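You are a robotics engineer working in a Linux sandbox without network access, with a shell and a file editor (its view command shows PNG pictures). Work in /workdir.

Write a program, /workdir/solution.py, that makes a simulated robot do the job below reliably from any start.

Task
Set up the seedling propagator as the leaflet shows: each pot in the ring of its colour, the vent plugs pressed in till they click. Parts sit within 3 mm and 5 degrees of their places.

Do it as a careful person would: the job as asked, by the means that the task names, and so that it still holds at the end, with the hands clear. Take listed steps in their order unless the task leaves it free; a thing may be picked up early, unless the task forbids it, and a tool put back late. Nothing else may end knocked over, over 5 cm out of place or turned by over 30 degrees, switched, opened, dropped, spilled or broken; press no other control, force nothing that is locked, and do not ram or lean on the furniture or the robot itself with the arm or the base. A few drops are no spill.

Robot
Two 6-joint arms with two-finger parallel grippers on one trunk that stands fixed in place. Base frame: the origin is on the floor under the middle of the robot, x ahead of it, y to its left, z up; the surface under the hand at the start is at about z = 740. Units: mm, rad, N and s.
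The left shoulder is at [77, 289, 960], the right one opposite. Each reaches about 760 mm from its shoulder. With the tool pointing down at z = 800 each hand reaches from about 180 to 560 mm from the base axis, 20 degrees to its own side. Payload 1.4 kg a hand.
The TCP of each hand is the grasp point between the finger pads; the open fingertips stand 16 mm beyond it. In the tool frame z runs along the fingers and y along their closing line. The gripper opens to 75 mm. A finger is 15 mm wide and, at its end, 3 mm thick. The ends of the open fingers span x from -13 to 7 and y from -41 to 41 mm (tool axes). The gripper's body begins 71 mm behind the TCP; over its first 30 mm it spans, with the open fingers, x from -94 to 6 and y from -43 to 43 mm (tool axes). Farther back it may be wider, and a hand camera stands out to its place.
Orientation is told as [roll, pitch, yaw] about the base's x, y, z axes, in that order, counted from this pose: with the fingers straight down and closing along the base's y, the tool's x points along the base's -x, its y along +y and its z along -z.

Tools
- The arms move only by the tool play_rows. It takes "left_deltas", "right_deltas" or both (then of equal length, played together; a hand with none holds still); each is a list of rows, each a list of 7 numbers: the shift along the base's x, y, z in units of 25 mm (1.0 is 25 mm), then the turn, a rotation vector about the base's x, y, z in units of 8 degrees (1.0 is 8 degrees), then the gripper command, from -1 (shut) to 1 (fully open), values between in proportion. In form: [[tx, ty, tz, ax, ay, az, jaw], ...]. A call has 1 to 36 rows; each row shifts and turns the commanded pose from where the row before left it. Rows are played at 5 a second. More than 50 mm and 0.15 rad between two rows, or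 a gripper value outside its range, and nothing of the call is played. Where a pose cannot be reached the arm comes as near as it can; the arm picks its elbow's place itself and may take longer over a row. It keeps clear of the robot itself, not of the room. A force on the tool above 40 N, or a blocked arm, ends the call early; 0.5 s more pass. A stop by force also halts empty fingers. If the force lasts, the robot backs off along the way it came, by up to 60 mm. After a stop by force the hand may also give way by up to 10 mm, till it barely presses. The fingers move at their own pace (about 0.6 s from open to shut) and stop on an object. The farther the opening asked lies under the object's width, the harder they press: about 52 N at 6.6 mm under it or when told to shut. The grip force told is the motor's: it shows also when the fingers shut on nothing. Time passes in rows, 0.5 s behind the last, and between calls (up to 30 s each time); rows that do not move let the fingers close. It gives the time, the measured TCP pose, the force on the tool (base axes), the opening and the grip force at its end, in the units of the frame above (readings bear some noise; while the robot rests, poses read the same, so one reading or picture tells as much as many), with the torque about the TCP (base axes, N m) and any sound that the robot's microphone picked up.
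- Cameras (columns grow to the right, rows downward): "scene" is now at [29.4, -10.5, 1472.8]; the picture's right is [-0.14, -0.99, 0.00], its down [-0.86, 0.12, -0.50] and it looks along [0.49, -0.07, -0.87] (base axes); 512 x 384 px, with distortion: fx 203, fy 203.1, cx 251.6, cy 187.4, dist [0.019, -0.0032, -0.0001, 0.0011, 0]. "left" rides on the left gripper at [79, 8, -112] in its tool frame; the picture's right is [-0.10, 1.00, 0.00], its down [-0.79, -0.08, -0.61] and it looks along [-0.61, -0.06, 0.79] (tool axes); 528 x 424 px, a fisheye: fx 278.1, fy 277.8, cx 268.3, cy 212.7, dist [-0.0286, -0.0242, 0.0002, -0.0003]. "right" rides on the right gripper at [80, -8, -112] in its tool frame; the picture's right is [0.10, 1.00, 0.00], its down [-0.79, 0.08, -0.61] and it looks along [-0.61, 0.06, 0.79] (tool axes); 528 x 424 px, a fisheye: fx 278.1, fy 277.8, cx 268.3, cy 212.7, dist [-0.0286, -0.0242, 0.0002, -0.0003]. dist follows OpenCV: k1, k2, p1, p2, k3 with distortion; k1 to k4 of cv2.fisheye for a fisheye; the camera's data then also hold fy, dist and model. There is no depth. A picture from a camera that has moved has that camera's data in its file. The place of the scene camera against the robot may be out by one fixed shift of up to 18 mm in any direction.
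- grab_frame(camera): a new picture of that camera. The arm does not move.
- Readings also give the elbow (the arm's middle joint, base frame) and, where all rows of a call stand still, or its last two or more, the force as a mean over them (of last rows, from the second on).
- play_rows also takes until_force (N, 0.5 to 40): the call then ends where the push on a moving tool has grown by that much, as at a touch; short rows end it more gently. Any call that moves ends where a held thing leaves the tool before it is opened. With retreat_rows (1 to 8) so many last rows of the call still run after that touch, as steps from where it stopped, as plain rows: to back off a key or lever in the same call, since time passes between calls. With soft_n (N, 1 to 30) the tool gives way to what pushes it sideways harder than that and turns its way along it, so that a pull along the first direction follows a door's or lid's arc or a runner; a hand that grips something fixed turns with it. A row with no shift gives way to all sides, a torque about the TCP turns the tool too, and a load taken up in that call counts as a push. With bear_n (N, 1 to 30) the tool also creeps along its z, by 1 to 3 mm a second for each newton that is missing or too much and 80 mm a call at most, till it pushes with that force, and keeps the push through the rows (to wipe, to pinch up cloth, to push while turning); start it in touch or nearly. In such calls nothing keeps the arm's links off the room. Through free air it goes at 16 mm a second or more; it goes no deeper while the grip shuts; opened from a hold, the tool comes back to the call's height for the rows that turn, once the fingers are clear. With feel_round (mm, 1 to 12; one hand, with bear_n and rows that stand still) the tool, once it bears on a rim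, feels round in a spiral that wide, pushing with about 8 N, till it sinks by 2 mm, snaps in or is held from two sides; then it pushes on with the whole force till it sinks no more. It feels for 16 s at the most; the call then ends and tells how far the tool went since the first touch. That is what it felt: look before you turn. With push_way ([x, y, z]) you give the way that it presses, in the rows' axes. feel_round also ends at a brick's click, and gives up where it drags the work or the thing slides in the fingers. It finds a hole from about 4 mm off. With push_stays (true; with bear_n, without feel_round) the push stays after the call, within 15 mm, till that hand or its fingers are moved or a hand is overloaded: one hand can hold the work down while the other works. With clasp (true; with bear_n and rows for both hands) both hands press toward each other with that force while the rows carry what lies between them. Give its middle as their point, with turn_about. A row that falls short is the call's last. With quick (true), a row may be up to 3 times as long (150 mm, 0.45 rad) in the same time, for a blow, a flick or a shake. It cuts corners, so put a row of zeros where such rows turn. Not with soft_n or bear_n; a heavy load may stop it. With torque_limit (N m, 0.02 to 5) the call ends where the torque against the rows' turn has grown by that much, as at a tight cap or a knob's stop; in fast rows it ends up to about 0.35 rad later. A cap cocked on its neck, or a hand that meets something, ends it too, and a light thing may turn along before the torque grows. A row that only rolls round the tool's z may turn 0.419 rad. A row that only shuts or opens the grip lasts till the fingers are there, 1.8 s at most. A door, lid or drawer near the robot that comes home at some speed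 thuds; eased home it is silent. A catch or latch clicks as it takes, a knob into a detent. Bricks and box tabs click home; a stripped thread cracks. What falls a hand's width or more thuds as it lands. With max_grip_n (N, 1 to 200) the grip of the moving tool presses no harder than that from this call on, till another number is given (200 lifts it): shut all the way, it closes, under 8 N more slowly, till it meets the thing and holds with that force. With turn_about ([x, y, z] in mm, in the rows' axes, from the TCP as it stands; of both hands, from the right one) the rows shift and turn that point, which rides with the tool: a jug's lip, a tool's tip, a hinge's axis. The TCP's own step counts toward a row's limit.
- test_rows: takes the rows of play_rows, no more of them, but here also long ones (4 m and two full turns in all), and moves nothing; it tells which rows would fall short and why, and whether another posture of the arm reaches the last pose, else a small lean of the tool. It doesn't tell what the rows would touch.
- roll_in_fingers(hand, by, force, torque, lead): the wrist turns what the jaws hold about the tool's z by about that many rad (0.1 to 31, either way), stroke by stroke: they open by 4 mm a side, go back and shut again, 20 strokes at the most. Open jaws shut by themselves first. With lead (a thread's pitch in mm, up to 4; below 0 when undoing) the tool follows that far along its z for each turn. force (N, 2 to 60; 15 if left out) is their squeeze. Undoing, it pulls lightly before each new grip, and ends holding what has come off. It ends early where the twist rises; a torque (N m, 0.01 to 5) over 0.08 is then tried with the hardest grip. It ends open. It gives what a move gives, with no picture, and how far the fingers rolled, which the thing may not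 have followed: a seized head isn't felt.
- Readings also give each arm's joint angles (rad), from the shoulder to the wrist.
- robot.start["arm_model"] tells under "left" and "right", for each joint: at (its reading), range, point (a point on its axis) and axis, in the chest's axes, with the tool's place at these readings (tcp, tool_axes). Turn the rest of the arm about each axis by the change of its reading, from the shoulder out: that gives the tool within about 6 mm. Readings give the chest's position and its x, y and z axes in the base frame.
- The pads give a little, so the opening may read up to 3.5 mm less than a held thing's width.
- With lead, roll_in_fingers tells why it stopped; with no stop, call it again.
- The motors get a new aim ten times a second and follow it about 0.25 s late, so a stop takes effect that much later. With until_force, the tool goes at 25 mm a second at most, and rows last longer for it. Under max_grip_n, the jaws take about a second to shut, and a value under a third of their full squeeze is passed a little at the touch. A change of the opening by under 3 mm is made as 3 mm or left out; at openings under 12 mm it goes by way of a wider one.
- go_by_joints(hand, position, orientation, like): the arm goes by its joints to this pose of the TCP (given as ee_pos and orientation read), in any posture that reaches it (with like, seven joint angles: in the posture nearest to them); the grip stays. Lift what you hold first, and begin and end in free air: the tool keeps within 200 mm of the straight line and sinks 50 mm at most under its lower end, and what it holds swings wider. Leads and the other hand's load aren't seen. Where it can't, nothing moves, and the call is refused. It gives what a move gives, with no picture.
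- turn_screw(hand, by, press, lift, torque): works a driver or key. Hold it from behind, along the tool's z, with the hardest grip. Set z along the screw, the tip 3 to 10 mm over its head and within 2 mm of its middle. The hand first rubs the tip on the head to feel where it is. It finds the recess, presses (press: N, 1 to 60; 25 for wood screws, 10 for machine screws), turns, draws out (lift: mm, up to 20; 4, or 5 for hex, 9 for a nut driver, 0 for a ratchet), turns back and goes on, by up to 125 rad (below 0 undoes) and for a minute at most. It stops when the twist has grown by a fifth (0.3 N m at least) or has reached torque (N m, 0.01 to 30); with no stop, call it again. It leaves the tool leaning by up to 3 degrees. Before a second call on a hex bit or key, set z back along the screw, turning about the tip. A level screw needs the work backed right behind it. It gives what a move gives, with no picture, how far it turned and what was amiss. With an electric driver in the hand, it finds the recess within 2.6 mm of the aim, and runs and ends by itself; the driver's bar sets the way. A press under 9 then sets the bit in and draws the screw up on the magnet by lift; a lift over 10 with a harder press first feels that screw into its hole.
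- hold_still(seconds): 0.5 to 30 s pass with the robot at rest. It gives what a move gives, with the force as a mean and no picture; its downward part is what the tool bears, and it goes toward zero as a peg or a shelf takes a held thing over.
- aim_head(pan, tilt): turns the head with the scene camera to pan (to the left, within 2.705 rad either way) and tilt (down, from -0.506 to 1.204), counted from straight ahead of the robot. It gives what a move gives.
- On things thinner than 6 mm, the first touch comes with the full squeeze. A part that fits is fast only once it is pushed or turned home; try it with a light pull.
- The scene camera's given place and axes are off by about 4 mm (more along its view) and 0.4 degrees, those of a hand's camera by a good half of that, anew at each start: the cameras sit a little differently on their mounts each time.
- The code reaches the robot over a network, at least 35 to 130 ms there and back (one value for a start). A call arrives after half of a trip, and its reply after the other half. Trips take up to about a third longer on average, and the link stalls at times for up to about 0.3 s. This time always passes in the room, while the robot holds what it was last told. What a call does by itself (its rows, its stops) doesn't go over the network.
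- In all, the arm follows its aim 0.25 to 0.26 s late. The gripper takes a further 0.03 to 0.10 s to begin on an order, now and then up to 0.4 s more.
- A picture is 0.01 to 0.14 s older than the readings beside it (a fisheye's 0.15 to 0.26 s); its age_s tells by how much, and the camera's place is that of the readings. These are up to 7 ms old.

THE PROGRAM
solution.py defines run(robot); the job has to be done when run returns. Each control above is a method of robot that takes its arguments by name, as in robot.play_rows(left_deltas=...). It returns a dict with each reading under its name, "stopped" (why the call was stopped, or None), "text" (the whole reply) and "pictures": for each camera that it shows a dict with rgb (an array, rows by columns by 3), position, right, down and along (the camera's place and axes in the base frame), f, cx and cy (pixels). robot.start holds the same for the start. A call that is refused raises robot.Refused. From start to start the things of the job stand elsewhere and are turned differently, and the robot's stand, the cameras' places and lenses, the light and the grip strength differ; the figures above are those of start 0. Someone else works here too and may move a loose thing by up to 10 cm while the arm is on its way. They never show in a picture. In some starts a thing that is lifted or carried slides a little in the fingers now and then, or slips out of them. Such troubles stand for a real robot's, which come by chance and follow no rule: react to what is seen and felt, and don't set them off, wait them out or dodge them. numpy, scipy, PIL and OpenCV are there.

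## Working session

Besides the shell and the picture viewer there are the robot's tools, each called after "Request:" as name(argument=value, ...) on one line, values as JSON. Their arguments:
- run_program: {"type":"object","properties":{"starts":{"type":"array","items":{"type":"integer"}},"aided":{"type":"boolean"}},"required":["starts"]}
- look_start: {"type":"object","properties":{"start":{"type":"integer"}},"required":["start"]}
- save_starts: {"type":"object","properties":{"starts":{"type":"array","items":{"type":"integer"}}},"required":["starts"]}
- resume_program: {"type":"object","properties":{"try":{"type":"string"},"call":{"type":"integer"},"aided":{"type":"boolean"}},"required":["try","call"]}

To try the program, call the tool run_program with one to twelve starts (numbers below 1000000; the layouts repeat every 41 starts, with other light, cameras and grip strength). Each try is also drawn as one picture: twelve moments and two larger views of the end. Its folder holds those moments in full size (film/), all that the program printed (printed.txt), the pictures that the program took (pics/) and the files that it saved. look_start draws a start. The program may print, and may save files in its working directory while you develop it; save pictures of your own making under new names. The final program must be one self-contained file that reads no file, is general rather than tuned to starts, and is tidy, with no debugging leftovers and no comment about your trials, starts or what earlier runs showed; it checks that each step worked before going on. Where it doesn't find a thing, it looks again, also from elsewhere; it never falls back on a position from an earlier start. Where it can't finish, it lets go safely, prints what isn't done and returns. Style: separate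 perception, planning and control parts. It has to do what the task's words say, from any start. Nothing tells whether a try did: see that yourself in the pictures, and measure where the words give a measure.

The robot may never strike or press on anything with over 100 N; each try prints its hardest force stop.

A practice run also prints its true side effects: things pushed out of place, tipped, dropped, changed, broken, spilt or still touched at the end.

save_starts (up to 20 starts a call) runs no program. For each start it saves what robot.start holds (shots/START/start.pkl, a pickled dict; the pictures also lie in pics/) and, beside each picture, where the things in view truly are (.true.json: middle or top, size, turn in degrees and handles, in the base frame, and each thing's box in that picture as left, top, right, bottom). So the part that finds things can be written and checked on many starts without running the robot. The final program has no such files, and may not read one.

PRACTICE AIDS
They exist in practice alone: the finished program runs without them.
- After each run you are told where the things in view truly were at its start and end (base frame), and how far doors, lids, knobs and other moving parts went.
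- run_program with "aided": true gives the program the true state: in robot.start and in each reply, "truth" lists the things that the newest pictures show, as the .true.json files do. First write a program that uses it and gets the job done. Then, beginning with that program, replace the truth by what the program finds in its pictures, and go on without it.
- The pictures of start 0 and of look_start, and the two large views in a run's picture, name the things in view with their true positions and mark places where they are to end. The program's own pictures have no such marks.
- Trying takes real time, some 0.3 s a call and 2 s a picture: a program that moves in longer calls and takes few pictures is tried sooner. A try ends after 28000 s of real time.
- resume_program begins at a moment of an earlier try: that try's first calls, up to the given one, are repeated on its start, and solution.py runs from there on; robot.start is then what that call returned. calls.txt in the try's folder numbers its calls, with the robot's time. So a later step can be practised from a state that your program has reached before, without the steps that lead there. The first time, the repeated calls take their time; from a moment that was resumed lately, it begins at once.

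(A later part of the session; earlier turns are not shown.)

```bash
cd /workdir && cat src/c_percep.py
```

```text
# ======================================================================================================================
# Perception
# ======================================================================================================================

WOOD_CHROMA = np.array([0.13, -0.17])
# For the first six COLOURS, seen from the wood's chroma: hue (degrees), its half width, least and full strength.
HUES = [(192, 27, 0.14, 0.36), (135, 25, 0.27, 0.45), (277, 20, 0.12, 0.35), (326, 24, 0.10, 0.30),
        (339, 17, 0.20, 0.50), (4, 15, 0.18, 0.45)]
# Through the dome only these colours show, as a faint tint.
VEILED = [COLOURS.index(colour) for colour in ("blue", "yellow", "orange", "coral")]
TINTS = np.array([[np.cos(hue * DEG), np.sin(hue * DEG)] for hue, *_ in HUES]) / 0.14


def spread(level=0.0, upright=0.0, tilt=0.0, yaw=0.0):
    """Standard deviations of a pose: in x and y, in z, and (in degrees) about x and y and about z."""
    return np.array([level, level, upright, tilt * DEG, tilt * DEG, yaw * DEG])


# How a part may lie off in the fingers (in the tool's axes) when they have just closed, and how it may slide there.
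IN_HAND = np.array([0.8, 0.5, 0.8, 0.6 * DEG, 1.5 * DEG, 0.6 * DEG])
SLIDING = np.array([0.7, 0.1, 0.7, 0.2 * DEG, 1.2 * DEG, 0.2 * DEG])


class View:
    """A picture of a hand's fisheye camera, with one map for each colour that the parts have."""

    def __init__(self, picture, camera):
        self.rgb = picture["rgb"].astype(np.float32)
        self.size = np.array(self.rgb.shape[1::-1])
        self.focal = np.array([picture["f"], picture["fy"]])
        self.middle = np.array([picture["cx"], picture["cy"]])
        self.dist = np.r_[1, picture["dist"]]
        self.field = self.shows(np.indices(self.size).T)
        self.chroma, light = self._against_wood(camera)
        self.maps = self._colour_maps(self.chroma, light)

    def pixels(self, local):
        """The pixels of points given in the camera's own frame."""
        radius = np.hypot(local[..., 0], local[..., 1]) + 1e-9
        angle = np.minimum(np.arctan2(radius, local[..., 2]), 1.4)
        bent = angle * np.polyval(self.dist[::-1], angle ** 2)
        return local[..., :2] * (bent / radius)[..., None] * self.focal + self.middle

    def shows(self, pixels):
        return ((pixels > 4) & (pixels < self.size - 5)).all(-1) & (length(pixels - self.middle) < 0.93 * self.focal[0])

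    @staticmethod
    def sample(image, pixels):
        """An image's values at a two-dimensional array of pixels."""
        return cv2.remap(image, pixels.astype(np.float32), None, cv2.INTER_LINEAR, borderMode=cv2.BORDER_REPLICATE)

    def lookup(self, pixels, colours, veiled):
        """How much of its own colour each pixel has."""
        column, row = np.moveaxis(np.clip(np.rint(pixels), 0, self.size - 1).astype(int), -1, 0)
        values = self.maps[row, column, colours]
        if veiled.any():
            values = np.where(veiled, (self.chroma[row, column] * TINTS[colours * veiled]).sum(-1), values)
        return values

    def _against_wood(self, camera):
        """Chroma and brightness, counted from those of the table's wood to be rid of the camera's colour cast."""
        logs = np.log(cv2.GaussianBlur(self.rgb, (0, 0), 0.7) + 12)
        chroma, light = logs[..., [0, 2]] - logs[..., 1:2], logs.mean(-1)
        table = np.moveaxis(np.mgrid[200:760:8, -560:480:8, TABLE:TABLE + 1], 0, -1)[:, :, 0]
        spots = self.pixels(carry(inverse(camera), table))
        tones, lights = (self.sample(image, spots)[self.shows(spots)] for image in (chroma, light))
        wood, level = WOOD_CHROMA, np.median(light)
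        for reach in (0.15, 0.1, 0.07):
            alike = (length(tones - wood) < reach) & (lights > 4.1)
            if alike.sum() > 20:
                wood, level = np.median(tones[alike], 0), np.median(lights[alike])
        return chroma - wood.astype(np.float32), light - np.float32(level)

    @staticmethod
    def _colour_maps(away, light):
        hue, strength = np.arctan2(away[..., 1], away[..., 0]) / np.float32(DEG), length(away)
        maps = [ramp(strength, low, high) * ramp(np.abs((hue - middle + 180) % 360 - 180), width + 6, width - 6)
                for middle, width, low, high in HUES]
        neutral = ramp(away @ np.float32([-0.6, 0.8]), 0.03, 0.15) * ramp(length(away + WOOD_CHROMA), 0.28, 0.16)
        pale = neutral * ramp(light, -0.75, -0.45)
        return np.stack([*maps, pale, 0.6 * pale + light, light / 0.6, -light / 0.6], -1).astype(np.float32)


class HeadView(View):
    """A picture of the head's camera, which has an ordinary lens."""

    def pixels(self, local):
        flat = np.clip(local[..., :2] / np.maximum(local[..., 2:], 1), -1.7, 1.7)
        return flat * np.polyval(self.dist[2::-1], (flat ** 2).sum(-1))[..., None] * self.focal + self.middle

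    def shows(self, pixels):
        return ((pixels > 1) & (pixels < self.size - 2)).all(-1)


def camera_pose(picture):
    axes = np.array([picture["right"], picture["down"], picture["along"]], float).T
    return make_pose(picture["position"], turn(turn_vector(axes)))


def find_leaflets(picture):
    """The poses of the leaflets' feet, from the paper's lower and side edges in a picture of the head's camera."""
    camera = camera_pose(picture)
    view = HeadView(picture, camera)
    paper = cv2.GaussianBlur(np.clip(view.maps[..., COLOURS.index("white")], 0, 1), (0, 0), 0.6)
    probes = []
    for inset in (7, -12):
        edge = [(inset, y) for y in np.linspace(-195, 195, 14)]
        edge += [(up, side * (LEAFLET_HALF - inset)) for up in np.linspace(20, 140, 7) for side in (1, -1)]
        probes += [(up * np.sin(LEAFLET_LEAN), y, up * np.cos(LEAFLET_LEAN)) for up, y in edge]
    feet = np.moveaxis(np.mgrid[500:960:6, -700:900:8, TABLE:TABLE + 1], 0, -1).reshape(-1, 1, 3)
    yaws, scores = np.arange(-20, 21, 2) * DEG, []
    for yaw in yaws:
        values = view.sample(paper, view.pixels(carry(inverse(camera), feet + probes @ about_z(yaw).T)))
        inside, outside = np.split(values, 2, axis=1)
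        scores.append((inside - outside).mean(1))
    best, found = np.max(scores, 0), []
    while best.max() > 0.42:
        k = np.argmax(best)
        found.append(make_pose(feet[k, 0], about_z(yaws[np.argmax(np.array(scores)[:, k])])))
        best[np.abs(feet[:, 0, 1] - feet[k, 0, 1]) < 2 * LEAFLET_HALF] = 0
    return found


class Frame:
    """A pose relative to a parent frame, or to the base if it has none."""

    def __init__(self, parent=None, pose=np.eye(4)):
        self.parent, self.pose = parent, pose

    @property
    def world(self):
        return self.parent.world @ self.pose if self.parent else self.pose

    def lineage(self):
        return [self] + (self.parent.lineage() if self.parent else [])

    @property
    def root(self):
        return self.lineage()[-1]

    def move_by(self, step):
        self.pose = nudged(self.pose, step)

    def twists(self):
        """The twist in the base frame that each of the six numbers of a step gives."""
        axes = self.parent.world[:3, :3] if self.parent else np.eye(3)
        return np.block([[axes, np.cross(self.world[:3, 3], axes.T).T], [np.zeros((3, 3)), axes]])


class Thing(Frame):
    def __init__(self, kind, parent=None, pose=np.eye(4)):
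        super().__init__(parent, pose)
        self.kind = kind

    @property
    def middle(self):
        return carry(self.world, self.kind.hull.centre)

    def spread(self, level, upright=0.0, tilt=0.0, yaw=0.0):
        """Standard deviations for this thing's pose. How a round thing is turned does not matter."""
        return spread(level, upright, tilt, 0 if self.kind.is_round and lean(self.world) < 1 else yaw)


class Posture(Frame):
    """The tool's pose as the joints' readings give it, with offsets for the sag that the motors do not see."""

    def __init__(self, arm, parent):
        super().__init__(parent)
        self.arm, self.joints, self.offsets = arm, np.zeros(6), np.zeros(6)

    def read(self, joints):
        self.joints = joints
        self.pose, self._twists = self.arm.chain(joints + self.offsets)

    def move_by(self, step):
        self.offsets = self.offsets + step
        self.read(self.joints)

    def twists(self):
        return self._twists


class Belief:
    """The frames whose poses are estimated, with the covariance of their errors (a Kalman filter's state)."""

    def __init__(self):
        self.frames, self.covariance = [], np.zeros((0, 0))

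    def slot(self, frame):
        return slice(6 * self.frames.index(frame), 6 * self.frames.index(frame) + 6)

    def reset(self, frame, deviations, keep=0.0):
        """Forgets the frame's error, or all but a part of it, and gives it these deviations anew."""
        if frame not in self.frames:
            self.frames.append(frame)
            self.covariance = np.pad(self.covariance, (0, 6))
        self.covariance[self.slot(frame)] *= keep
        self.covariance[:, self.slot(frame)] *= keep
        self.loosen(frame, np.maximum(deviations, spread(0.02, 0.02, 0.005, 0.005)) * np.sqrt(1 - keep ** 2))

    def loosen(self, frame, deviations, pivot=None):
        """Adds doubt to a frame's pose; it turns about its origin or about a pivot, given in its parent's frame."""
        steps = np.diag(deviations)
        if pivot is not None:
            steps[:3] += np.cross(steps[3:].T, frame.pose[:3, 3] - pivot).T
        self.covariance[self.slot(frame), self.slot(frame)] += steps @ steps.T

    def slopes(self, frame, points, ways):
        """How points that ride on a frame shift along the given ways, for a step of each estimated frame."""
        wrenches, slopes = np.c_[ways, np.cross(points, ways)], np.zeros((len(points), len(self.covariance)))
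        for link in (link for link in frame.lineage() if link in self.frames):
            slopes[:, self.slot(link)] = wrenches @ link.twists()
        return slopes

    def pin(self, frame, deviation):
        """Takes in that the frame's origin is where it is thought to be, within this deviation."""
        slopes = self.slopes(frame, np.tile(frame.world[:3, 3], (3, 1)), np.eye(3))
        shared = slopes @ self.covariance
        self.covariance -= shared.T @ np.linalg.solve(shared @ slopes.T + deviation ** 2 * np.eye(3), shared)


class Track:
    """What one picture shows of one thing: how many edge points, which part of all, and how well they match."""

    def __init__(self, thing):
        self.thing, self.count, self.seen, self.match, self.fill = thing, 0, 0.0, 0.0, 0.0

    def choose_edges(self, view, camera, screens):
        """Picks the edge points that are neither hidden nor seen against their own colour; gives their number."""
        own, eye = self.thing.world, camera[:3, 3]
        edges = self.thing.kind.edges(carry(inverse(own), eye), 0.011)
        world = carry(own, edges[0])
        keep = view.shows(view.pixels(carry(inverse(camera), world)))
        veiled, mute = np.zeros((2, len(world)), bool)
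        world += 2.5 * unit(eye - world)
        for other in screens:
            back = inverse(other.world)
            start, ends = carry(back, eye), carry(back, world)
            if other is not self.thing and keep.any() and other.kind.hull.blocks(start, ends, 2).any():
                for solid in (solid for solid in other.kind.solids if not solid.clear):
                    keep &= ~solid.blocks(start, ends, 1.0)
                if other.kind.veil:
                    veiled |= other.kind.veil.blocks(start, ends, 0)
            for backdrop in other.kind.backdrops if self.thing.kind.is_round else ():
                mute |= (edges[3] == COLOURS.index(backdrop.colour)) & backdrop.blocks(start, 2 * ends - start, 0)
        self.seen = (keep & ~veiled).sum() / max(len(keep), 1)
        if self.thing.kind.is_flat:
            self.seen *= ramp(unit(eye - carry(own, PLATE * UP)) @ own[:3, 2], 0.15, 0.4)
        keep &= ~mute & (~veiled | np.isin(edges[3], VEILED))
        self.points, self.ways, self.outward, self.colours, self.veiled = (array[keep] for array in (*edges, veiled))
        self.count = int(keep.sum())
        return self.count

    @property
    def good(self):
        return self.count >= 10 and self.match >= 0.42

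    @property
    def convincing(self):
        return self.match >= 0.6 and self.in_view > 0.5

    @property
    def absent(self):
        return self.in_view > 0.7 and self.match < 0.3

    @property
    def quality(self):
        return self.match * ramp(self.fill, 0.15, 0.6)

    @property
    def evidence(self):
        return self.count * (self.match - 0.35)

    @property
    def in_view(self):
        return np.sqrt(ramp(self.count, 8, 24 if self.thing.kind.is_round else 150) * ramp(self.seen, 0.1, 0.8))


class Fit:
    """Updates a belief from one picture, by fitting the things' outlines to the edges in it."""

    def __init__(self, view, camera, belief, things, screens):
        self.view, self.camera, self.belief, self.screens = view, camera, belief, screens
        self.tracks = {thing: Track(thing) for thing in things}
        self.prior = np.linalg.inv(belief.covariance)
        self.normal, self.drift = self.prior, np.zeros(len(self.prior))

    def run(self):
        """Fits all things, then fits again without those that the picture does not bear out."""
        tracks = self._settle(list(self.tracks.values()), (6, 4, 3, 2), search=True)
        self._settle([track for track in tracks if track.good], (2, 1.5))
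        self.belief.covariance = np.linalg.inv(self.normal)
        return self.tracks

    def _settle(self, tracks, reaches, search=False):
        for k, reach in enumerate(reaches):
            if k % 2 == 0:
                tracks = [track for track in tracks if track.choose_edges(self.view, self.camera.world, self.screens) >= 10]
            for track in tracks:
                self._find_edges(track, reach, self._best_shift(track) if search and k == 0 else 0)
            for scale in (reach, reach / 2, reach / 3):
                self._improve(tracks, scale)
        return tracks

    def _draw(self, track):
        """The pixels of the edge points, and the normals there, which point away from the colour."""
        to_camera = inverse(self.camera.world) @ track.thing.world
        pixels, ahead, out = (self.view.pixels(carry(to_camera, track.points + 0.05 * way))
                              for way in (0, track.ways, track.outward))
        normals = unit(ahead - pixels)[:, ::-1] * [1, -1]
        track.normals = normals * np.where(((out - pixels) * normals).sum(1) < 0, -1, 1)[:, None]
        track.found = pixels
        return pixels, track.normals

    def _best_shift(self, track):
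        """The shift in the picture, within the belief's doubt, at which the outline meets its colours best."""
        pixels, normals = self._draw(track)
        slopes = self._misses(track)[1][::4]
        reach = min(3.5 * np.sqrt(((slopes @ self.belief.covariance) * slopes).sum(1).max()), 40)
< truncated lines 322-364 >
...r than it is, so its width is not taken to tell its distance.
        """
        self.normal, pull = self.prior.copy(), self.prior @ self.drift
        for track in tracks:
            miss, slopes = self._misses(track)
            trust = track.weights / (1 + (miss / scale) ** 2) / (max(0.45, 0.4 * scale) ** 2 * (1 + track.count / 60))
            swell = trust @ slopes / (trust.sum() + 1 / (0.6 if track.thing.kind.is_round else 0.1) ** 2)
            self.normal += (slopes - swell).T @ (trust[:, None] * slopes)
            pull += (slopes - swell).T @ (trust * miss)
            track.match = (np.minimum(2 * track.weights, 1) * ramp(np.abs(miss), 1.6, 0.8)).mean()
        step = -np.linalg.solve(self.normal, pull)
        self.drift += step
        for frame in self.belief.frames:
            frame.move_by(step[self.belief.slot(frame)])


def try_pose(shot, thing, deviations, screens):
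    """Fits a stand-in for a part from a guessed pose, with the camera held fixed; gives its track."""
    belief = Belief()
    belief.reset(thing, deviations)
    return Fit(shot.view, Frame(pose=shot.camera), belief, [thing], screens).run()[thing]


class Finder:
    """Searches a stretch of the table for parts, in one picture that is laid flat at several heights."""
    CELL, LEVEL, RIM, COARSE = 3.0, 6.0, 45, 4

    def __init__(self, shot, area):
        self.shot, self.view, self.corner = shot, shot.view, np.r_[area[0], TABLE]
        nodes = (np.arange(0, (b - a) / self.CELL + 2 * self.RIM, self.COARSE) for a, b in zip(*area))
        x, y = ((cells + (self.COARSE - 1) / 2 - self.RIM) * self.CELL for cells in nodes)
        self.nodes = self.corner + np.stack(np.meshgrid(x, y, [0], indexing="ij"), -1)[:, :, 0]

    def _flat(self, level, colour):
        """How much of a colour each cell of a level plane has."""
        pixels = self.view.pixels(carry(inverse(self.shot.camera), self.nodes + self.LEVEL * level * UP))
        pixels = cv2.resize(pixels.astype(np.float32), None, fx=self.COARSE, fy=self.COARSE)
        image = np.clip(self.view.maps[..., colour], 0, 1) * self.view.field
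        return cv2.GaussianBlur(self.view.sample(image, pixels), (0, 0), 0.6)

    @staticmethod
    def _probes(kind, rest):
        """Points just inside and just outside the outline of a part that rests so, with their colours and signs."""
        standing = kind.is_round and lean(rest) < 1
        points, _, outward, colours = kind.edges(carry(inverse(rest), [-280 * standing, 0, 400]), 0.012)
        chosen = np.flatnonzero(colours != COLOURS.index("light"))
        chosen = chosen[::max(1, len(chosen) // 40)]
        inside, outside = (2.5, 6) if kind.is_round else (3, 9)
        probes = np.vstack([points[chosen] - inside * outward[chosen], points[chosen] + outside * outward[chosen]])
        return carry(rest, probes), np.tile(colours[chosen], 2), np.repeat([1, -1], len(chosen)) / len(chosen)

    def guesses(self, kind, rest, count):
        """The poses at which the probes meet their colours best."""
        probes, colours, signs = self._probes(kind, rest)
        rows, columns = self.COARSE * np.array(self.nodes.shape[:2]) - 2 * self.RIM
        flat = functools.lru_cache(maxsize=None)(self._flat)
        yaws = np.arange(0, 360, (45 if lean(rest) < 1 else 15) if kind.is_round else 8) * DEG
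        scores = np.zeros((len(yaws), rows, columns), np.float32)
        for score, yaw in zip(scores, yaws):
            cells = np.rint(probes @ about_z(yaw).T / [self.CELL, self.CELL, self.LEVEL]).astype(int)
            for (i, j, level), colour, sign in zip(cells + [self.RIM, self.RIM, 0], colours, signs):
                score += np.float32(sign) * flat(level, colour)[i:i + rows, j:j + columns]
        best = scores.max(0)
        peaks = np.argwhere((best == ndimage.maximum_filter(best, 13)) & (best > 0.2))
        peaks = sorted(peaks, key=lambda peak: -best[tuple(peak)])[:count]
        return [make_pose(self.corner + [self.CELL * i, self.CELL * j, 0], about_z(yaws[scores[:, i, j].argmax()]))
                for i, j in peaks]

    def find(self, kind, rest, screens, count=4):
        """Sightings of a kind of part that rests in a given way: how sure each is, and its pose."""
        eye, sightings = self.shot.camera[:3, 3], []
        for guess in self.guesses(kind, rest, count):
            deviations = spread(7, 10, 2, 0 if kind.is_round and lean(rest) < 1 else 6)
            track = try_pose(self.shot, Thing(kind, pose=guess @ rest), deviations, screens)
            foot = track.thing.pose @ inverse(rest)
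            place = eye + (foot[:3, 3] - eye) * (TABLE - eye[2]) / (foot[2, 3] - eye[2])
            sightings.append((track.quality * track.in_view, make_pose(place, about_z(heading(foot))) @ rest))
        return sightings


class Eye:
    """The frames that lead from one arm's readings to its true tool and camera, each with its own kind of error."""
    PLAY = spread(1.3, 1.2, 0.22, 0.2)
    SAG = np.array([0.008, 0.01, 0.018, 0.026, 0.028, 0.04])

    def __init__(self, arm, mount, belief):
        self.arm, self.belief, self.last_joints = arm, belief, None
        self.base = Frame()
        self.posture = Posture(arm, self.base)
        self.flange = Frame(self.posture)
        self.tool = Frame(self.flange)
        self.camera = Frame(self.tool, mount)
        self.posture.read(arm.inverse(make_pose([380, 280 * arm.sign, 900], FINGERS_DOWN)))
        for frame, deviations in ((self.base, spread(7, 5)), (self.posture, self.SAG), (self.flange, spread(7, 5)),
                                  (self.tool, self.PLAY), (self.camera, spread(2.5, 2.5, 0.2, 0.2))):
            belief.reset(frame, deviations)
        belief.pin(self.tool, 3)

    def move_to(self, joints):
        """Takes the joints' readings at a new picture; the farther they moved, the less of the old play holds."""
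        moved = 0 if self.last_joints is None else np.abs(joints - self.last_joints).sum()
        keep = 0.9 * np.exp(-moved / 0.4)
        self.posture.read(joints)
        self.tool.pose, self.last_joints = nudged(np.eye(4), keep * step_between(np.eye(4), self.tool.pose)), joints
        self.belief.reset(self.tool, self.PLAY, keep)
        self.belief.loosen(self.posture, np.full(6, 0.0015 * np.sqrt(moved)))

    def joints_for(self, tools):
        """The readings at which the true tool has one or many given poses."""
        poses = inverse(self.base.pose) @ tools @ inverse(self.flange.pose @ self.tool.pose)
        return self.arm.inverse(poses) - self.posture.offsets

    def tool_at(self, joints):
        return self.base.pose @ self.arm.forward(joints + self.posture.offsets) @ self.flange.pose @ self.tool.pose


def squeezed(thing, hold, tool):
    """The pose that a thing takes when the fingers close on it: square to their pads and midway between them."""
    own, across = thing.world, tool[:3, 1]
    line = unit(across - own[:3, 2] * (own[:3, 2] @ across)) if thing.kind.is_round else own[:3, :3] @ hold[:3, 1]
    pivot = make_pose(carry(own @ hold, PAD_MIDDLE))
    step = np.r_[across * (across @ (tool[:3, 3] - pivot[:3, 3])), turn_between(line, across)]
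    return nudged(pivot, step) @ inverse(pivot) @ own


def slid(pose, angle, way):
    """The pose, in the tool's frame, of a held part that has turned between the pads and slid some way down."""
    return make_pose(PAD_MIDDLE, about_y(angle)) @ make_pose(-PAD_MIDDLE) @ pose @ make_pose(-way * UP)


class Shot:
    """A picture with the readings that belong to it."""

    def __init__(self, eye, picture, opening, held):
        self.eye, self.joints, self.opening = eye, eye.posture.joints, opening
        self.tool, self.camera = eye.tool.world, eye.camera.world
        self.view = View(picture, self.camera)
        self.load = [(held.kind, held.pose)] if held else []

    def riders(self, tool):
        """The hand and what it holds, with the tool at a given pose."""
        return [Thing(kind, pose=tool @ pose) for kind, pose in [(hand_kind(round(self.opening)), np.eye(4)), *self.load]]


class Scene:
    """All that is known of the parts and of the hands' true poses."""
    WHOLE_TABLE = np.array([[170, -740], [850, 580]])

    def __init__(self, parts):
        self.belief, self.parts, self.deck = Belief(), parts, Thing(make_deck())
        self.lost, self.doubted = set(parts), set()

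    @property
    def things(self):
        """The parts whose places are known."""
        return [part for part in self.parts if self.lost.isdisjoint(part.lineage())]

    def attach(self, thing, parent, deviations, world=None):
        """Ties a thing to the frame that now carries it (None for the table)."""
        world = thing.world if world is None else world
        thing.parent, thing.pose = parent, inverse(parent.world) @ world if parent else world
        self.belief.reset(thing, deviations)
        self.lost.discard(thing)
        self.doubted.discard(thing)

    def screens(self, shot, subject, tool=None):
        """What may hide a subject in a shot, or would if the shot were taken with the tool at another pose."""
        standing = [thing for thing in self.things if thing is not subject and shot.eye.tool not in thing.lineage()]
        riders = shot.riders(shot.tool if tool is None else tool)
        return [self.deck, *standing, *(riders[:1] if subject.parent is shot.eye.tool else riders)]

    def would_see(self, shot, tool, thing):
        """Which part of a thing's edges a shot would show if it were taken with the tool at another pose."""
        track = Track(thing)
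        track.choose_edges(shot.view, tool @ shot.eye.camera.pose, self.screens(shot, thing, tool))
        return track.seen

    def calibrate(self, shot):
        """Finds how the camera sits on the hand, from the outline of the open fingers."""
        fingers = Thing(OpenFingers(shot.opening), shot.eye.tool)
        Fit(shot.view, shot.eye.camera, self.belief, [fingers], []).run()

    def observe(self, shot):
        """Updates the poses from a shot and notes the things that it misses; gives the track of each thing."""
        shot.eye.move_to(shot.joints)
        things = self.things
        for thing in things:
            self.belief.loosen(thing, thing.spread(0.2, yaw=0.05) * (0.4 if thing.parent else 1))
        hand = Thing(hand_kind(round(shot.opening)), shot.eye.tool)
        tracks = Fit(shot.view, shot.eye.camera, self.belief, things, [*things, hand, self.deck]).run()
        shot.tool, shot.camera = shot.eye.tool.world, shot.eye.camera.world
        self.doubted |= {thing for thing in things if tracks[thing].absent}
        self.doubted -= {thing for thing in things if tracks[thing].good and tracks[thing].in_view > 0.5}
        return tracks

    def refit(self, thing, shot, parent, poses, deviations, least_count=10, least_match=0.42):
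        """Tries other poses for a thing, in a parent's frame, and takes one that the shot bears out much better."""
        frame, screens = Frame(pose=parent.world), self.screens(shot, thing)
        poses = [inverse(frame.pose) @ thing.world, *poses]
        tracks = [try_pose(shot, Thing(thing.kind, frame, pose), deviations, screens) for pose in poses]
        best = max(tracks, key=lambda track: track.evidence)
        better = best.match > least_match and best.count >= least_count
        better &= best.evidence > 1.15 * max(tracks[0].evidence, 0) + 2
        DBG.note("   refit", *[f"{t.count}/{t.match:.2f}/t{lean(t.thing.world) / DEG:.0f}" for t in (tracks[0], best)], better)  # dbg
        if better:
            self.attach(thing, parent, deviations, best.thing.world)
        return better

    def is_taken(self, kind, pose):
        """Whether a known thing already stands where this one is thought to be."""
        middle = carry(pose, kind.hull.centre)
        return any(other.kind.hull.distance(carry(inverse(other.world), middle)) < 6 for other in self.things)

    def support(self, thing, pose, shots):
        """How well all shots together bear out a small part near this pose, and the pose that they agree on."""
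        guess, belief, sure, total = Thing(thing.kind, pose=pose), Belief(), 0, 0.4
        belief.reset(guess, spread(6, 0, 0, 0 if lean(pose) < 1 else 4))
        for shot in sorted(shots, key=lambda shot: length(shot.camera[:3, 3] - pose[:3, 3])):
            belief.loosen(guess, spread(1.2, 0.5))
            track = Fit(shot.view, Frame(pose=shot.camera), belief, [guess], self.screens(shot, thing)).run()[guess]
            sure, total = sure + track.quality * track.in_view ** 2, total + track.in_view ** 2
        return sure / total, make_pose([*guess.pose[:2, 3], pose[2, 3]], guess.pose[:3, :3])

    def locate(self, thing, finders):
        """Looks for a lost thing all over the finders' shots, and enters it if it is there."""
        kind, sightings = thing.kind, []
        found = [s for finder in finders for s in finder.find(kind, np.eye(4), self.screens(finder.shot, thing))]
        for quality, pose in sorted(found, key=lambda sighting: -sighting[0]):
            is_new = all(length(pose[:2, 3] - other[:2, 3]) > 14 for _, other in sightings)
            if quality > 0.5 and is_new and not self.is_taken(kind, pose):
                sightings.append((quality, pose))
        if kind.is_round:
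            sightings = [self.support(thing, pose, [finder.shot for finder in finders]) for _, pose in sightings[:7]]
        quality, pose = max(sightings, key=lambda sighting: sighting[0], default=(0, None))
        if quality > 0.5:
            if kind.name == "tray" and pose[:3, 0] @ thing.world[:3, 0] < 0:
                pose = pose @ kind.turns[1]
            self.attach(thing, None, spread(6) if kind.is_round else spread(25, yaw=4), pose)
        return quality > 0.5

    def relocate(self, thing, shots):
        """Looks for a thing around its last place; tells whether it was found."""
        area = np.clip(thing.world[:2, 3] + [[-170], [170]], *self.WHOLE_TABLE)
        self.lost.add(thing)
        found = self.locate(thing, [Finder(shot, area) for shot in shots])
        self.lost.discard(thing)
        if found:
            self.observe(shots[-1])
        return found

    def survey(self, shots):
        """Finds the large parts first: they show how the arms sag, which sharpens the search for the small ones."""
        for large in (True, False):
            finders = [Finder(shot, self.WHOLE_TABLE) for shot in shots]
            for thing in (part for part in self.parts if part in self.lost and part.kind.is_round != large):
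                if self.locate(thing, finders) and large:
                    for shot in sorted(shots, key=lambda shot: length(shot.camera[:3, 3] - thing.pose[:3, 3])):
                        self.observe(shot)
                    finders = [Finder(shot, self.WHOLE_TABLE) for shot in shots]
            for shot in shots:
                self.observe(shot)
```

```bash
cd /workdir && sed -n 318,368p src/c_percep.py; cat src/d_plan.py
```

```text
        """The shift in the picture, within the belief's doubt, at which the outline meets its colours best."""
        pixels, normals = self._draw(track)
        slopes = self._misses(track)[1][::4]
        reach = min(3.5 * np.sqrt(((slopes @ self.belief.covariance) * slopes).sum(1).max()), 40)
        if reach < 3:
            return 0
        stride = max(1, len(pixels) // 90)
        pixels, normals, *colours = (array[::stride] for array in (pixels, normals, track.colours, track.veiled))
        shifts = 2.0 * np.array(list(itertools.product(range(-int(reach / 2), int(reach / 2) + 1), repeat=2)))
        spots = pixels + shifts[:, None]
        fall = self.view.lookup(spots - 2 * normals, *colours) - self.view.lookup(spots + 2 * normals, *colours)
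        return shifts[np.argmax(np.clip(fall, -0.3, 0.6).mean(1) * (1 - 0.25 * (length(shifts) / reach) ** 2))]

    def _find_edges(self, track, reach, shift):
        """Searches across each edge point for the end of its colour, then for the steepest change beside that."""
        pixels, normals = self._draw(track)
        steps = np.arange(-reach - 3, reach + 3.1, 0.5)
        lines = [(pixels + shift + k * normals[:, ::-1] * [1, -1])[:, None] + steps[:, None] * normals[:, None]
                 for k in (-1, 0, 1)]
        colour = sum(self.view.lookup(line, track.colours[:, None], track.veiled[:, None]) for line in lines) / 3
        rgb = sum(self.view.sample(self.view.rgb, line) for line in lines) / 3
        fall = -6.4 * ndimage.gaussian_filter1d(colour, 1.5, order=1, mode="nearest")
        steep = length(ndimage.gaussian_filter1d(rgb, 1.2, axis=1, order=1, mode="nearest"))
        rows = np.arange(len(pixels))
        best = np.argmax((fall * np.exp(-0.5 * (steps / reach) ** 2))[:, 6:-6], 1) + 6
        strength = ramp(fall[rows, best], 0.05, 0.3)
        for _ in range(3):
            best += np.argmax([steep[rows, best + k] for k in (-1, 0, 1)], 0) - 1
        before, peak, after = (steep[rows, best + k] for k in (-1, 0, 1))
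        offset = steps[best] + 0.25 * np.clip((before - after) / np.minimum(before - 2 * peak + after, -1e-6), -1, 1)
        track.found = pixels + shift + offset[:, None] * normals
        track.weights = strength * ramp(peak, 0.7, 2.5) * (peak >= np.maximum(before, after))
        filled = np.clip(colour[:, 1:len(steps) // 2].max(1), 0, 1)
        track.fill = np.average(filled, weights=1.001 - (track.colours == COLOURS.index("light")))

    def _misses(self, track):
        """How far each edge point lies from its edge (pixels), and how that changes with the belief's frames."""
        points = carry(track.thing.world, track.points)
        moved = carry(inverse(self.camera.world), points + np.vstack([np.zeros(3), 0.01 * np.eye(3)])[:, None])
        across = ((self.view.pixels(moved) - track.found) * track.normals).sum(-1)
        slope = (across[1:] - across[0]).T / 0.01
        return across[0], self.belief.slopes(track.thing, points, slope) - self.belief.slopes(self.camera, points, slope)

    def _improve(self, tracks, scale):
        """One robust Gauss-Newton step. The errors along one outline are alike, so many points count for less each.

        Blur makes a small part look wider or narrower than it is, so its width is not taken to tell its distance.
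        """
        self.normal, pull = self.prior.copy(), self.prior @ self.drift
        for track in tracks:
            miss, slopes = self._misses(track)


# ======================================================================================================================
# Planning
# ======================================================================================================================

HOVER, GUIDE_ROOM = 45.0, 33.0
# With the tool above this height the fingertips clear the tallest loose part.
SAFE_HEIGHT = TABLE + 126
APPROACH_GAP, RELEASE_GAP = 18, 10
# The arm is unsteady when its elbow is bent by less than this.
EASY_ELBOW = 0.62
TILTS = np.arange(-50, 61, 5) * DEG
RELAY_COST, TRAY_COST, CLEARING_COST = 3.0, 4.0, 5.0


class Seat:
    """Where a part goes: on which other part (None for the table), how exactly, and through which gates.

    A gate is a height above the seat at which the part enters an opening, with how well it must be lined up there.
    """

    def __init__(self, parent, pose, tolerance=np.inf, gates=()):
        self.parent, self.pose, self.tolerance, self.gates = parent, pose, tolerance, gates
        self.hover = GUIDE_ROOM + (gates[0][0] if gates else 0)

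    @property
    def world(self):
        return self.parent.world @ self.pose if self.parent else self.pose

    def miss(self, thing):
        """The step (shift and turn, in the base's axes) from a part to the nearest pose in which it fits the seat."""
        own, seat = thing.world, self.world
        if thing.kind.is_round:
            return np.r_[seat[:3, 3] - own[:3, 3], turn_between(own[:3, 2], seat[:3, 2])]
        return min((step_between(own, seat @ other) for other in thing.kind.turns), key=lambda step: length(step[3:]))

    def fault(self, thing):
        """How far the farthest corner of a part is from its place."""
        corners = thing.kind.hull.vertices * ([0.7, 0.7, 0.6] if thing.kind.is_round else 1)
        return length(carry(nudged(thing.world, self.miss(thing)), corners) - carry(thing.world, corners)).max()

    def has_taken(self, thing):
        """Whether a part that is still held is in far enough to be let go."""
        if thing.kind.is_round:
            return -self.miss(thing)[2] < self.gates[-1][0] / 2 and length(self.miss(thing)[:2]) < 8
        return self.fault(thing) < self.tolerance

    def settled(self, thing):
        """The pose of a part that stands squarely on this seat, at the spot where it is seen."""
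        local = inverse(self.world) @ thing.world
        return self.world @ make_pose([*local[:2, 3], 0], about_z(heading(local)))


class Ground:
    """What stands around the kit: the robot's deck, the leaflets, and maybe low things beside the kit's own area."""
    CELL, CORNER, SHAPE = 2.0, np.array([-100, -900]), (560, 850)

    def __init__(self, things, leaflets):
        middles, outside = np.array([thing.world[:3, 3] for thing in things]), np.ones(self.SHAPE, np.uint8)
        self.near = max(middles[:, 0].min() + 10, DECK_FRONT + 80)
        corners = list(itertools.product(*np.c_[middles.min(0), middles.max(0)]))
        self.draw(outside, np.vstack([corners, *(carry(thing.world, thing.kind.vertices) for thing in things)]), 0)
        self.unknown = np.float32(TABLE + 22 * (ndimage.distance_transform_edt(outside) * self.CELL > 26))
        places = np.moveaxis(np.indices(self.SHAPE), 0, -1) * self.CELL + self.CORNER
        self.fixed = np.float32(DECK_TOP + 14) * (places[..., 0] < DECK_FRONT + 12)
        for leaflet in leaflets:
            behind, aside = np.moveaxis((places - leaflet[:2, 3]) @ leaflet[:2, :2], -1, 0)
            sheet = TABLE + np.minimum((behind + 18) / np.tan(LEAFLET_LEAN), LEAFLET_HEIGHT)
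            self.fixed = np.maximum(self.fixed, np.float32(sheet * (np.abs(aside) < LEAFLET_HALF + 10)))

    @classmethod
    def cells(cls, points):
        return np.clip(np.rint((points[..., :2] - cls.CORNER) / cls.CELL), 0, np.array(cls.SHAPE) - 1).astype(np.int32)

    @classmethod
    def draw(cls, grid, points, value):
        cv2.fillConvexPoly(grid, cv2.convexHull(cls.cells(points)[:, ::-1].copy()), value)


class Relief:
    """The heights of all that stands on the table but the part to be moved, widened by several margins."""
    MARGINS, COSTS = (2, 5, 10, 18), (np.inf, 2.5, 0.6, 0.2)

    def __init__(self, ground, things, moved):
        self.ground, heights = ground, ground.unknown.copy()
        if moved:
            ground.draw(heights, carry(moved.world, moved.kind.sole(45)), TABLE)
        pieces = [carry(thing.world, solid.vertices) for thing in things if moved not in thing.lineage()
                  for solid in thing.kind.bulk]
        for piece in sorted(pieces, key=lambda piece: piece[:, 2].max()):
            ground.draw(heights, piece, piece[:, 2].max())
        disks = (length(np.moveaxis(np.mgrid[-9:10, -9:10], 0, -1)) * ground.CELL <= margin for margin in self.MARGINS)
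        self.layers = np.stack([cv2.dilate(np.maximum(heights, ground.fixed), np.uint8(disk)) for disk in disks], -1)

    def headroom(self, poses, points):
        """For each pose and margin, how far the lowest of the points that ride on the pose is above the relief."""
        world = points @ np.swapaxes(poses[..., :3, :3], -1, -2) + poses[..., None, :3, 3]
        cells = self.ground.cells(world)
        return (world[..., 2:] - self.layers[cells[..., 0], cells[..., 1]]).min(-2)

    def crowding(self, poses, points):
        return np.where(self.headroom(poses, points) < 1.0, self.COSTS, 0).sum(-1)

    def free_spots(self, kind, room):
        """Poses within the kit's own area at which a part can stand with this much room around it."""
        places = itertools.product(np.arange(self.ground.near, 680, 18), range(-520, 400, 18), [TABLE])
        turns = [about_z(yaw * DEG) for yaw in ([0] if kind.is_round else range(0, 180, 15))]
        poses = np.array([make_pose(place, axes) for place in places for axes in turns])
        poses = poses[self.headroom(poses, kind.sole(0)[::5])[:, 2] > -1]
        return poses[self.headroom(poses, kind.sole(room - self.MARGINS[2]))[:, 2] > -1]


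class Holds:
    """Ways to hold a part: the grips, and for each the tool's pose in the part's frame."""

    def __init__(self, kind, pairs):
        self.kind, self.grips, self.tools = kind, [grip for grip, _ in pairs], np.array([tool for _, tool in pairs])
        self.costs = np.array([grip.cost for grip in self.grips])


@functools.lru_cache(maxsize=None)
def holds_of(kind):
    """All grips of a part at all tilts at which the hand is clear of the pieces that it does not pinch."""
    pairs = []
    for grip, tilt in itertools.product(kind.grips, TILTS):
        points = carry(grip.tool(tilt), hand_points(grip.opening(APPROACH_GAP)))
        pinched = np.r_[grip.place, grip.top - 0.5]
        if all(solid.distance(points[points[:, 2] > (grip.top + 6 if solid.distance(pinched) < 0 else 0)]).min() > 2
               for solid in kind.bulk):
            pairs.append((grip, grip.tool(tilt)))
    return Holds(kind, pairs)


class Reach:
    """Tells what poses of the tool cost one arm."""

    def __init__(self, eye):
        self.eye, self.shunned = eye, []

    def strain(self, tools, fine):
        """Little where the arm is at ease, the camera looks down at the work and nothing has gone wrong before."""
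        eye = self.eye
        joints, raised = eye.joints_for(tools), eye.joints_for(make_pose(HOVER * UP) @ tools)
        margin = np.minimum(eye.arm.margin(joints), eye.arm.margin(raised) + 0.08)
        camera = tools[..., :3, :3] @ eye.camera.pose[:3, 3]
        slant, ahead = np.arccos(unit(camera)[..., 2]) / DEG, tools[..., 0, 3] + camera[..., 0] - DECK_FRONT
        cost = 2.5 * ramp(margin, 0.4, 0.05) ** 2 + 0.15 * (joints[..., 4] - np.pi / 2) ** 2 + 0.04 * joints[..., 5] ** 2
        cost += (1.0 if fine else 0.3) * ((slant - 45) / 21) ** 2 * (1 + ramp(slant, 60, 85))
        cost += 8 * ramp(margin, 0.14, 0.02) + 3 * ramp(ahead, 25, -10) + 6 * fine * ramp(slant, 22, 12)
        for other in self.shunned:
            apart = (tools - other)[..., :3, :] / [0.5, 0.5, 0.5, 90]
            cost += 2 * np.exp(-(apart ** 2).sum((-2, -1)))
        return np.where((margin > 0.02) & (ahead > -10), cost, np.inf)

    def strains(self, holds, poses, fine):
        """For poses of a part and holds on it: the tool's poses for each of the part's turns, and their strain."""
        tools = (poses[..., None, :, :] @ holds.kind.turns)[..., None, :, :, :] @ holds.tools[:, None]
        level = np.abs(tools[..., 2, 1]) < 0.25
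        return tools, np.where(level, self.strain(tools, fine) + holds.costs[:, None], np.inf)

    def least_strains(self, holds, poses, fine):
        """The strain for each of many poses of a part and each hold, at the best of the part's turns."""
        return np.concatenate([self.strains(holds, some, fine)[1].min(-1)
                               for some in np.array_split(poses, len(poses) // 30 + 1)])

    def best_tools(self, holds, pose, relief, gap, fine):
        """For each hold on a part at one pose: the cost and the tool's pose at the best of the part's turns."""
        tools, costs = self.strains(holds, pose, fine)
        for grip, tool, cost in zip(holds.grips, tools, costs):
            able = np.isfinite(cost)
            cost[able] += relief.crowding(tool[able], hand_points(grip.opening(gap)))
        return costs.min(1), tools[np.arange(len(costs)), costs.argmin(1)]


class Move:
    """A plan to carry a part to a seat: by which arm and grip, and with which poses of the tool at its start and end."""

    def __init__(self, cost, thing, eye, grip, start, end, seat):
        self.cost, self.thing, self.eye, self.grip, self.seat = cost, thing, eye, grip, seat
        self.start, self.end, self.hold = start, end, inverse(thing.world) @ start


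def cheapest(moves):
    return min(moves, key=lambda move: move.cost)


class Planner:
    """Chooses arms, grips, free spots, viewpoints and paths for the scene as it is known now."""

    def __init__(self, scene, eyes, leaflets):
        self.scene, self.eyes, self.ground = scene, eyes, Ground(scene.things, leaflets)
        self.reaches = {eye: Reach(eye) for eye in eyes}

    def relief(self, moved=None, without=()):
        return Relief(self.ground, [thing for thing in self.scene.things if thing not in without], moved)

    def shun(self, eye, tool):
        self.reaches[eye].shunned.append(tool)

    # Moves

    def _ends(self, kind, pose, relief, gap=APPROACH_GAP, fine=False):
        """The costs and tool poses at one end of a move, for each arm and hold."""
        found = [reach.best_tools(holds_of(kind), pose, relief, gap, fine) for reach in self.reaches.values()]
        return np.array([costs for costs, _ in found]), np.array([tools for _, tools in found])

    def _strains(self, kind, poses, fine):
        return np.stack([reach.least_strains(holds_of(kind), poses, fine) for reach in self.reaches.values()], 1)

    def _move(self, thing, start, end, rest, seat):
        """The move with the arm and hold that suit both its ends best; rest is the cost of what must follow it."""
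        costs = start[0] + end[0] + rest
        arm, k = np.unravel_index(np.argmin(costs), costs.shape)
        return Move(costs[arm, k], thing, self.eyes[arm], holds_of(thing.kind).grips[k], start[1][arm, k], end[1][arm, k],
                    seat)

    def _relays(self, thing, start, spots, relief, onward):
        """Some good moves to free spots, given what the way on from there costs with each arm and hold."""
        strains, ways = self._strains(thing.kind, spots, False), 0.002 * length(spots[:, :3, 3] - thing.world[:3, 3])
        moves = []
        for k in np.argsort((start[0] + strains).min((1, 2)) + (strains + onward).min((1, 2)) + ways)[:80]:
            end = self._ends(thing.kind, spots[k], relief)
            moves.append(self._move(thing, start, end, (end[0] + onward).min() + RELAY_COST + ways[k], Seat(None, spots[k])))
            if sum(np.isfinite(move.cost) for move in moves) == 12:
                break
        return moves

    def _toward(self, thing, seat, relief):
        """The move straight to a seat, or to a free spot from which the part is taken anew."""
        start, end = self._ends(thing.kind, thing.world, relief), self._ends(thing.kind, seat.world, relief, RELEASE_GAP, True)
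        best = self._move(thing, start, end, 0, seat)
        for room, worth_it in ((30, start[0].min() + end[0].min() + RELAY_COST), (16, 1000)):
            if best.cost > worth_it:
                best = cheapest([best, *self._relays(thing, start, relief.free_spots(thing.kind, room), relief, end[0])])
        return best

    def _with_clearing(self, thing, plan):
        """The move that a plan gives or, if it is much better without some small parts, a move of one of those."""
        best = plan(self.relief(thing))
        loose = [other for other in self.scene.things if other.kind.is_round and not other.parent and other is not thing]
        if best.cost < 3 * CLEARING_COST or not loose:
            return best
        bare = plan(self.relief(thing, loose))
        points = hand_points(bare.grip.opening(APPROACH_GAP))
        needed = np.vstack([carry(bare.start, points), carry(bare.end, points), carry(bare.seat.world, thing.kind.sole(8))])

        def room(kind, poses):
            low = needed[needed[:, 2] < TABLE + kind.height + 3, :2]
            return length(poses[..., None, :2, 3] - low).min(-1, initial=np.inf) - kind.half[0]

        blockers = [other for other in loose if room(other.kind, other.world) < 20]
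        cost = bare.cost + CLEARING_COST * len(blockers)
        moves = []
        for other in blockers if cost < best.cost else []:
            relief = self.relief(other)
            spots = relief.free_spots(other.kind, 20)
            moves += self._relays(other, self._ends(other.kind, other.world, relief), spots[room(other.kind, spots) > 32],
                                  relief, 0)
        return next((move for move in sorted(moves, key=lambda move: move.cost) if np.isfinite(move.cost)), best)

    def move(self, thing, seat):
        """The next move on a part's way to its seat."""
        return self._with_clearing(thing, lambda relief: self._toward(thing, seat, relief))

    def first_of(self, seats):
        """The next move for several parts whose order is free: that of the part which would lose most by waiting."""
        moves = [self.move(thing, seat) for thing, seat in seats.items()]
        others = [thing for thing in self.scene.things if thing not in seats]

        def loss(thing, move):
            placed = [Thing(other.kind, pose=seat.world) for other, seat in seats.items() if other is not thing]
            last = self._toward(thing, seats[thing], Relief(self.ground, others + placed, thing))
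            return min(last.cost, 50) - move.cost - (CLEARING_COST if move.thing is not thing else 0)

        return moves[np.argmax([loss(*pair) for pair in zip(seats, moves)])] if len(moves) > 1 else moves[0]

    def pair_off(self, things, seats):
        """The order of two like seats in which they suit two like parts best."""
        return min((seats, seats[::-1]),
                   key=lambda order: sum(min(self.move(*pair).cost, 50) for pair in zip(things, order)))

    def tray_move(self, tray, places):
        """A move of the empty tray to a spot that the arms reach much better, or None if it is well where it is."""
        relief = self.relief(tray)
        spots = np.concatenate([[tray.world], relief.free_spots(tray.kind, 26)])
        totals = 0.01 * length(spots[:, :3, 3] - spots[0, :3, 3])
        for thing, place in places.items():
            taking = np.minimum(self._ends(thing.kind, thing.world, self.relief(thing))[0], 30)
            seating = np.minimum(self._strains(thing.kind, spots @ place, True), 30)
            totals += np.minimum((taking + seating).min((1, 2)), taking.min() + seating.min((1, 2)) + RELAY_COST + 0.5)
        self.totals = totals  # dbg
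        start = self._ends(tray.kind, tray.world, relief)
        best = cheapest(self._move(tray, start, self._ends(tray.kind, spots[k], relief), totals[k] + TRAY_COST,
                                   Seat(None, spots[k])) for k in np.argsort(totals)[:40])
        return best if best.cost < totals[0] else None

    @staticmethod
    def _hold_now(move):
        return Holds(move.thing.kind, [(move.grip, inverse(move.thing.world) @ move.eye.tool.world)])

    def seating(self, move, seat):
        """The cost and the tool's pose for putting a part on a seat as it is held now."""
        costs, tools = self.reaches[move.eye].best_tools(self._hold_now(move), seat.world, self.relief(move.thing),
                                                         RELEASE_GAP, True)
        return costs[0], tools[0]

    def aside(self, move):
        """A free spot nearby at which a part can be set down as it is held now, or None."""
        relief = self.relief(move.thing)
        for room in (30, 16):
            spots = relief.free_spots(move.thing.kind, room)
            costs = 0.01 * length(spots[:, :3, 3] - move.thing.world[:3, 3])
            costs += self.reaches[move.eye].least_strains(self._hold_now(move), spots, False)[:, 0]
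            for seat in (Seat(None, spots[k]) for k in np.argsort(costs)[:60]):
                if np.isfinite(self.seating(move, seat)[0]):
                    return seat
        return None

    # Viewpoints

    @staticmethod
    def _riding_points(eye, opening, held):
        load = [carry(inverse(eye.tool.world) @ held.world, held.kind.sole(0))] if held else []
        return np.vstack([hand_points(round(opening)), *load])

    def _view_costs(self, shot, thing, tools, held=None):
        costs = self.reaches[shot.eye].strain(tools, False)
        costs += self.relief(held).crowding(make_pose(-15 * UP) @ tools, self._riding_points(shot.eye, shot.opening, held))
        costs += 3 * ramp(unit(carry(tools, shot.eye.camera.pose[:3, 3]) - thing.middle)[:, 2], np.cos(35 * DEG), 1)
        for k in np.flatnonzero(np.isfinite(costs)):
            costs[k] += 6 * (1 - self.scene.would_see(shot, tools[k], thing))
        return costs

    def outlooks(self, thing, shots, count=3):
        """Arms and poses from which an empty hand sees a thing well, each from another side; shots give the cameras."""
        place, tools = thing.middle, []
        above = max(SAFE_HEIGHT + 15 - place[2], thing.kind.height / 2 + 70)
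        for yaw, tilt, back in itertools.product(range(-90, 91, 30), (-15, 5, 25, 45), (0, 40)):
            axes = about_z(yaw * DEG) @ about_y(-tilt * DEG) @ FINGERS_DOWN
            way = axes[:, 2] / axes[2, 2] * above + back * unit(axes[:, 0] * [1, 1, 0])
            tools.append(make_pose(place + way, axes))
        tools, found = np.array(tools), []
        costs = np.array([self._view_costs(shot, thing, tools) for shot in shots])
        cameras = carry(tools, shots[0].eye.camera.pose[:3, 3])
        while len(found) < count and np.isfinite(costs.min()):
            arm, k = np.unravel_index(np.argmin(costs), costs.shape)
            found.append((shots[arm].eye, tools[k]))
            costs += 6 * ramp(length(cameras - cameras[k]), 200, 40)
        return found

    def beside(self, shot, held, tool, thing):
        """A pose near a given one from which the camera sees a thing past the large part that the hand holds."""
        tools = np.array([shifted(tool, way) for reach in (90, 150) for way in circle(reach, 0, count=8)] + [tool])
        costs = self._view_costs(shot, thing, tools, held) + 0.006 * length(tools[:, :3, 3] - tool[:3, 3])
        return tools[np.argmin(costs)] if np.isfinite(costs.min()) else tool

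    # Paths

    def path(self, eye, start, goal, opening, held=None):
        """Legs of joint waypoints from start to goal: up, across as low as is safe, and down."""
        relief, points = self.relief(held), self._riding_points(eye, opening, held)
        ends, tries = [eye.tool_at(start), eye.tool_at(goal)], []
        for height in np.arange(min(ends[0][2, 3], ends[1][2, 3], 1050), 1060, 12):
            rises = [max(height - end[2, 3], 0) for end in ends]
            up, down = (eye.arm.within(eye.joints_for(np.array([shifted(end, z * UP) for z in np.linspace(0, rise, 8)])),
                                       min(EASY_ELBOW, joints[2])) for end, rise, joints in zip(ends, rises, (start, goal)))
            across = np.linspace(up[-1], down[-1], 40)
            room = relief.headroom(np.array([eye.tool_at(joints) for joints in across]), points)[:, -1].min()
            tries.append((min(room, 22), -height, [up, across, down[::-1]]))
            if room > 22:
                break
        return max(tries, key=lambda entry: entry[:2])[2]
```

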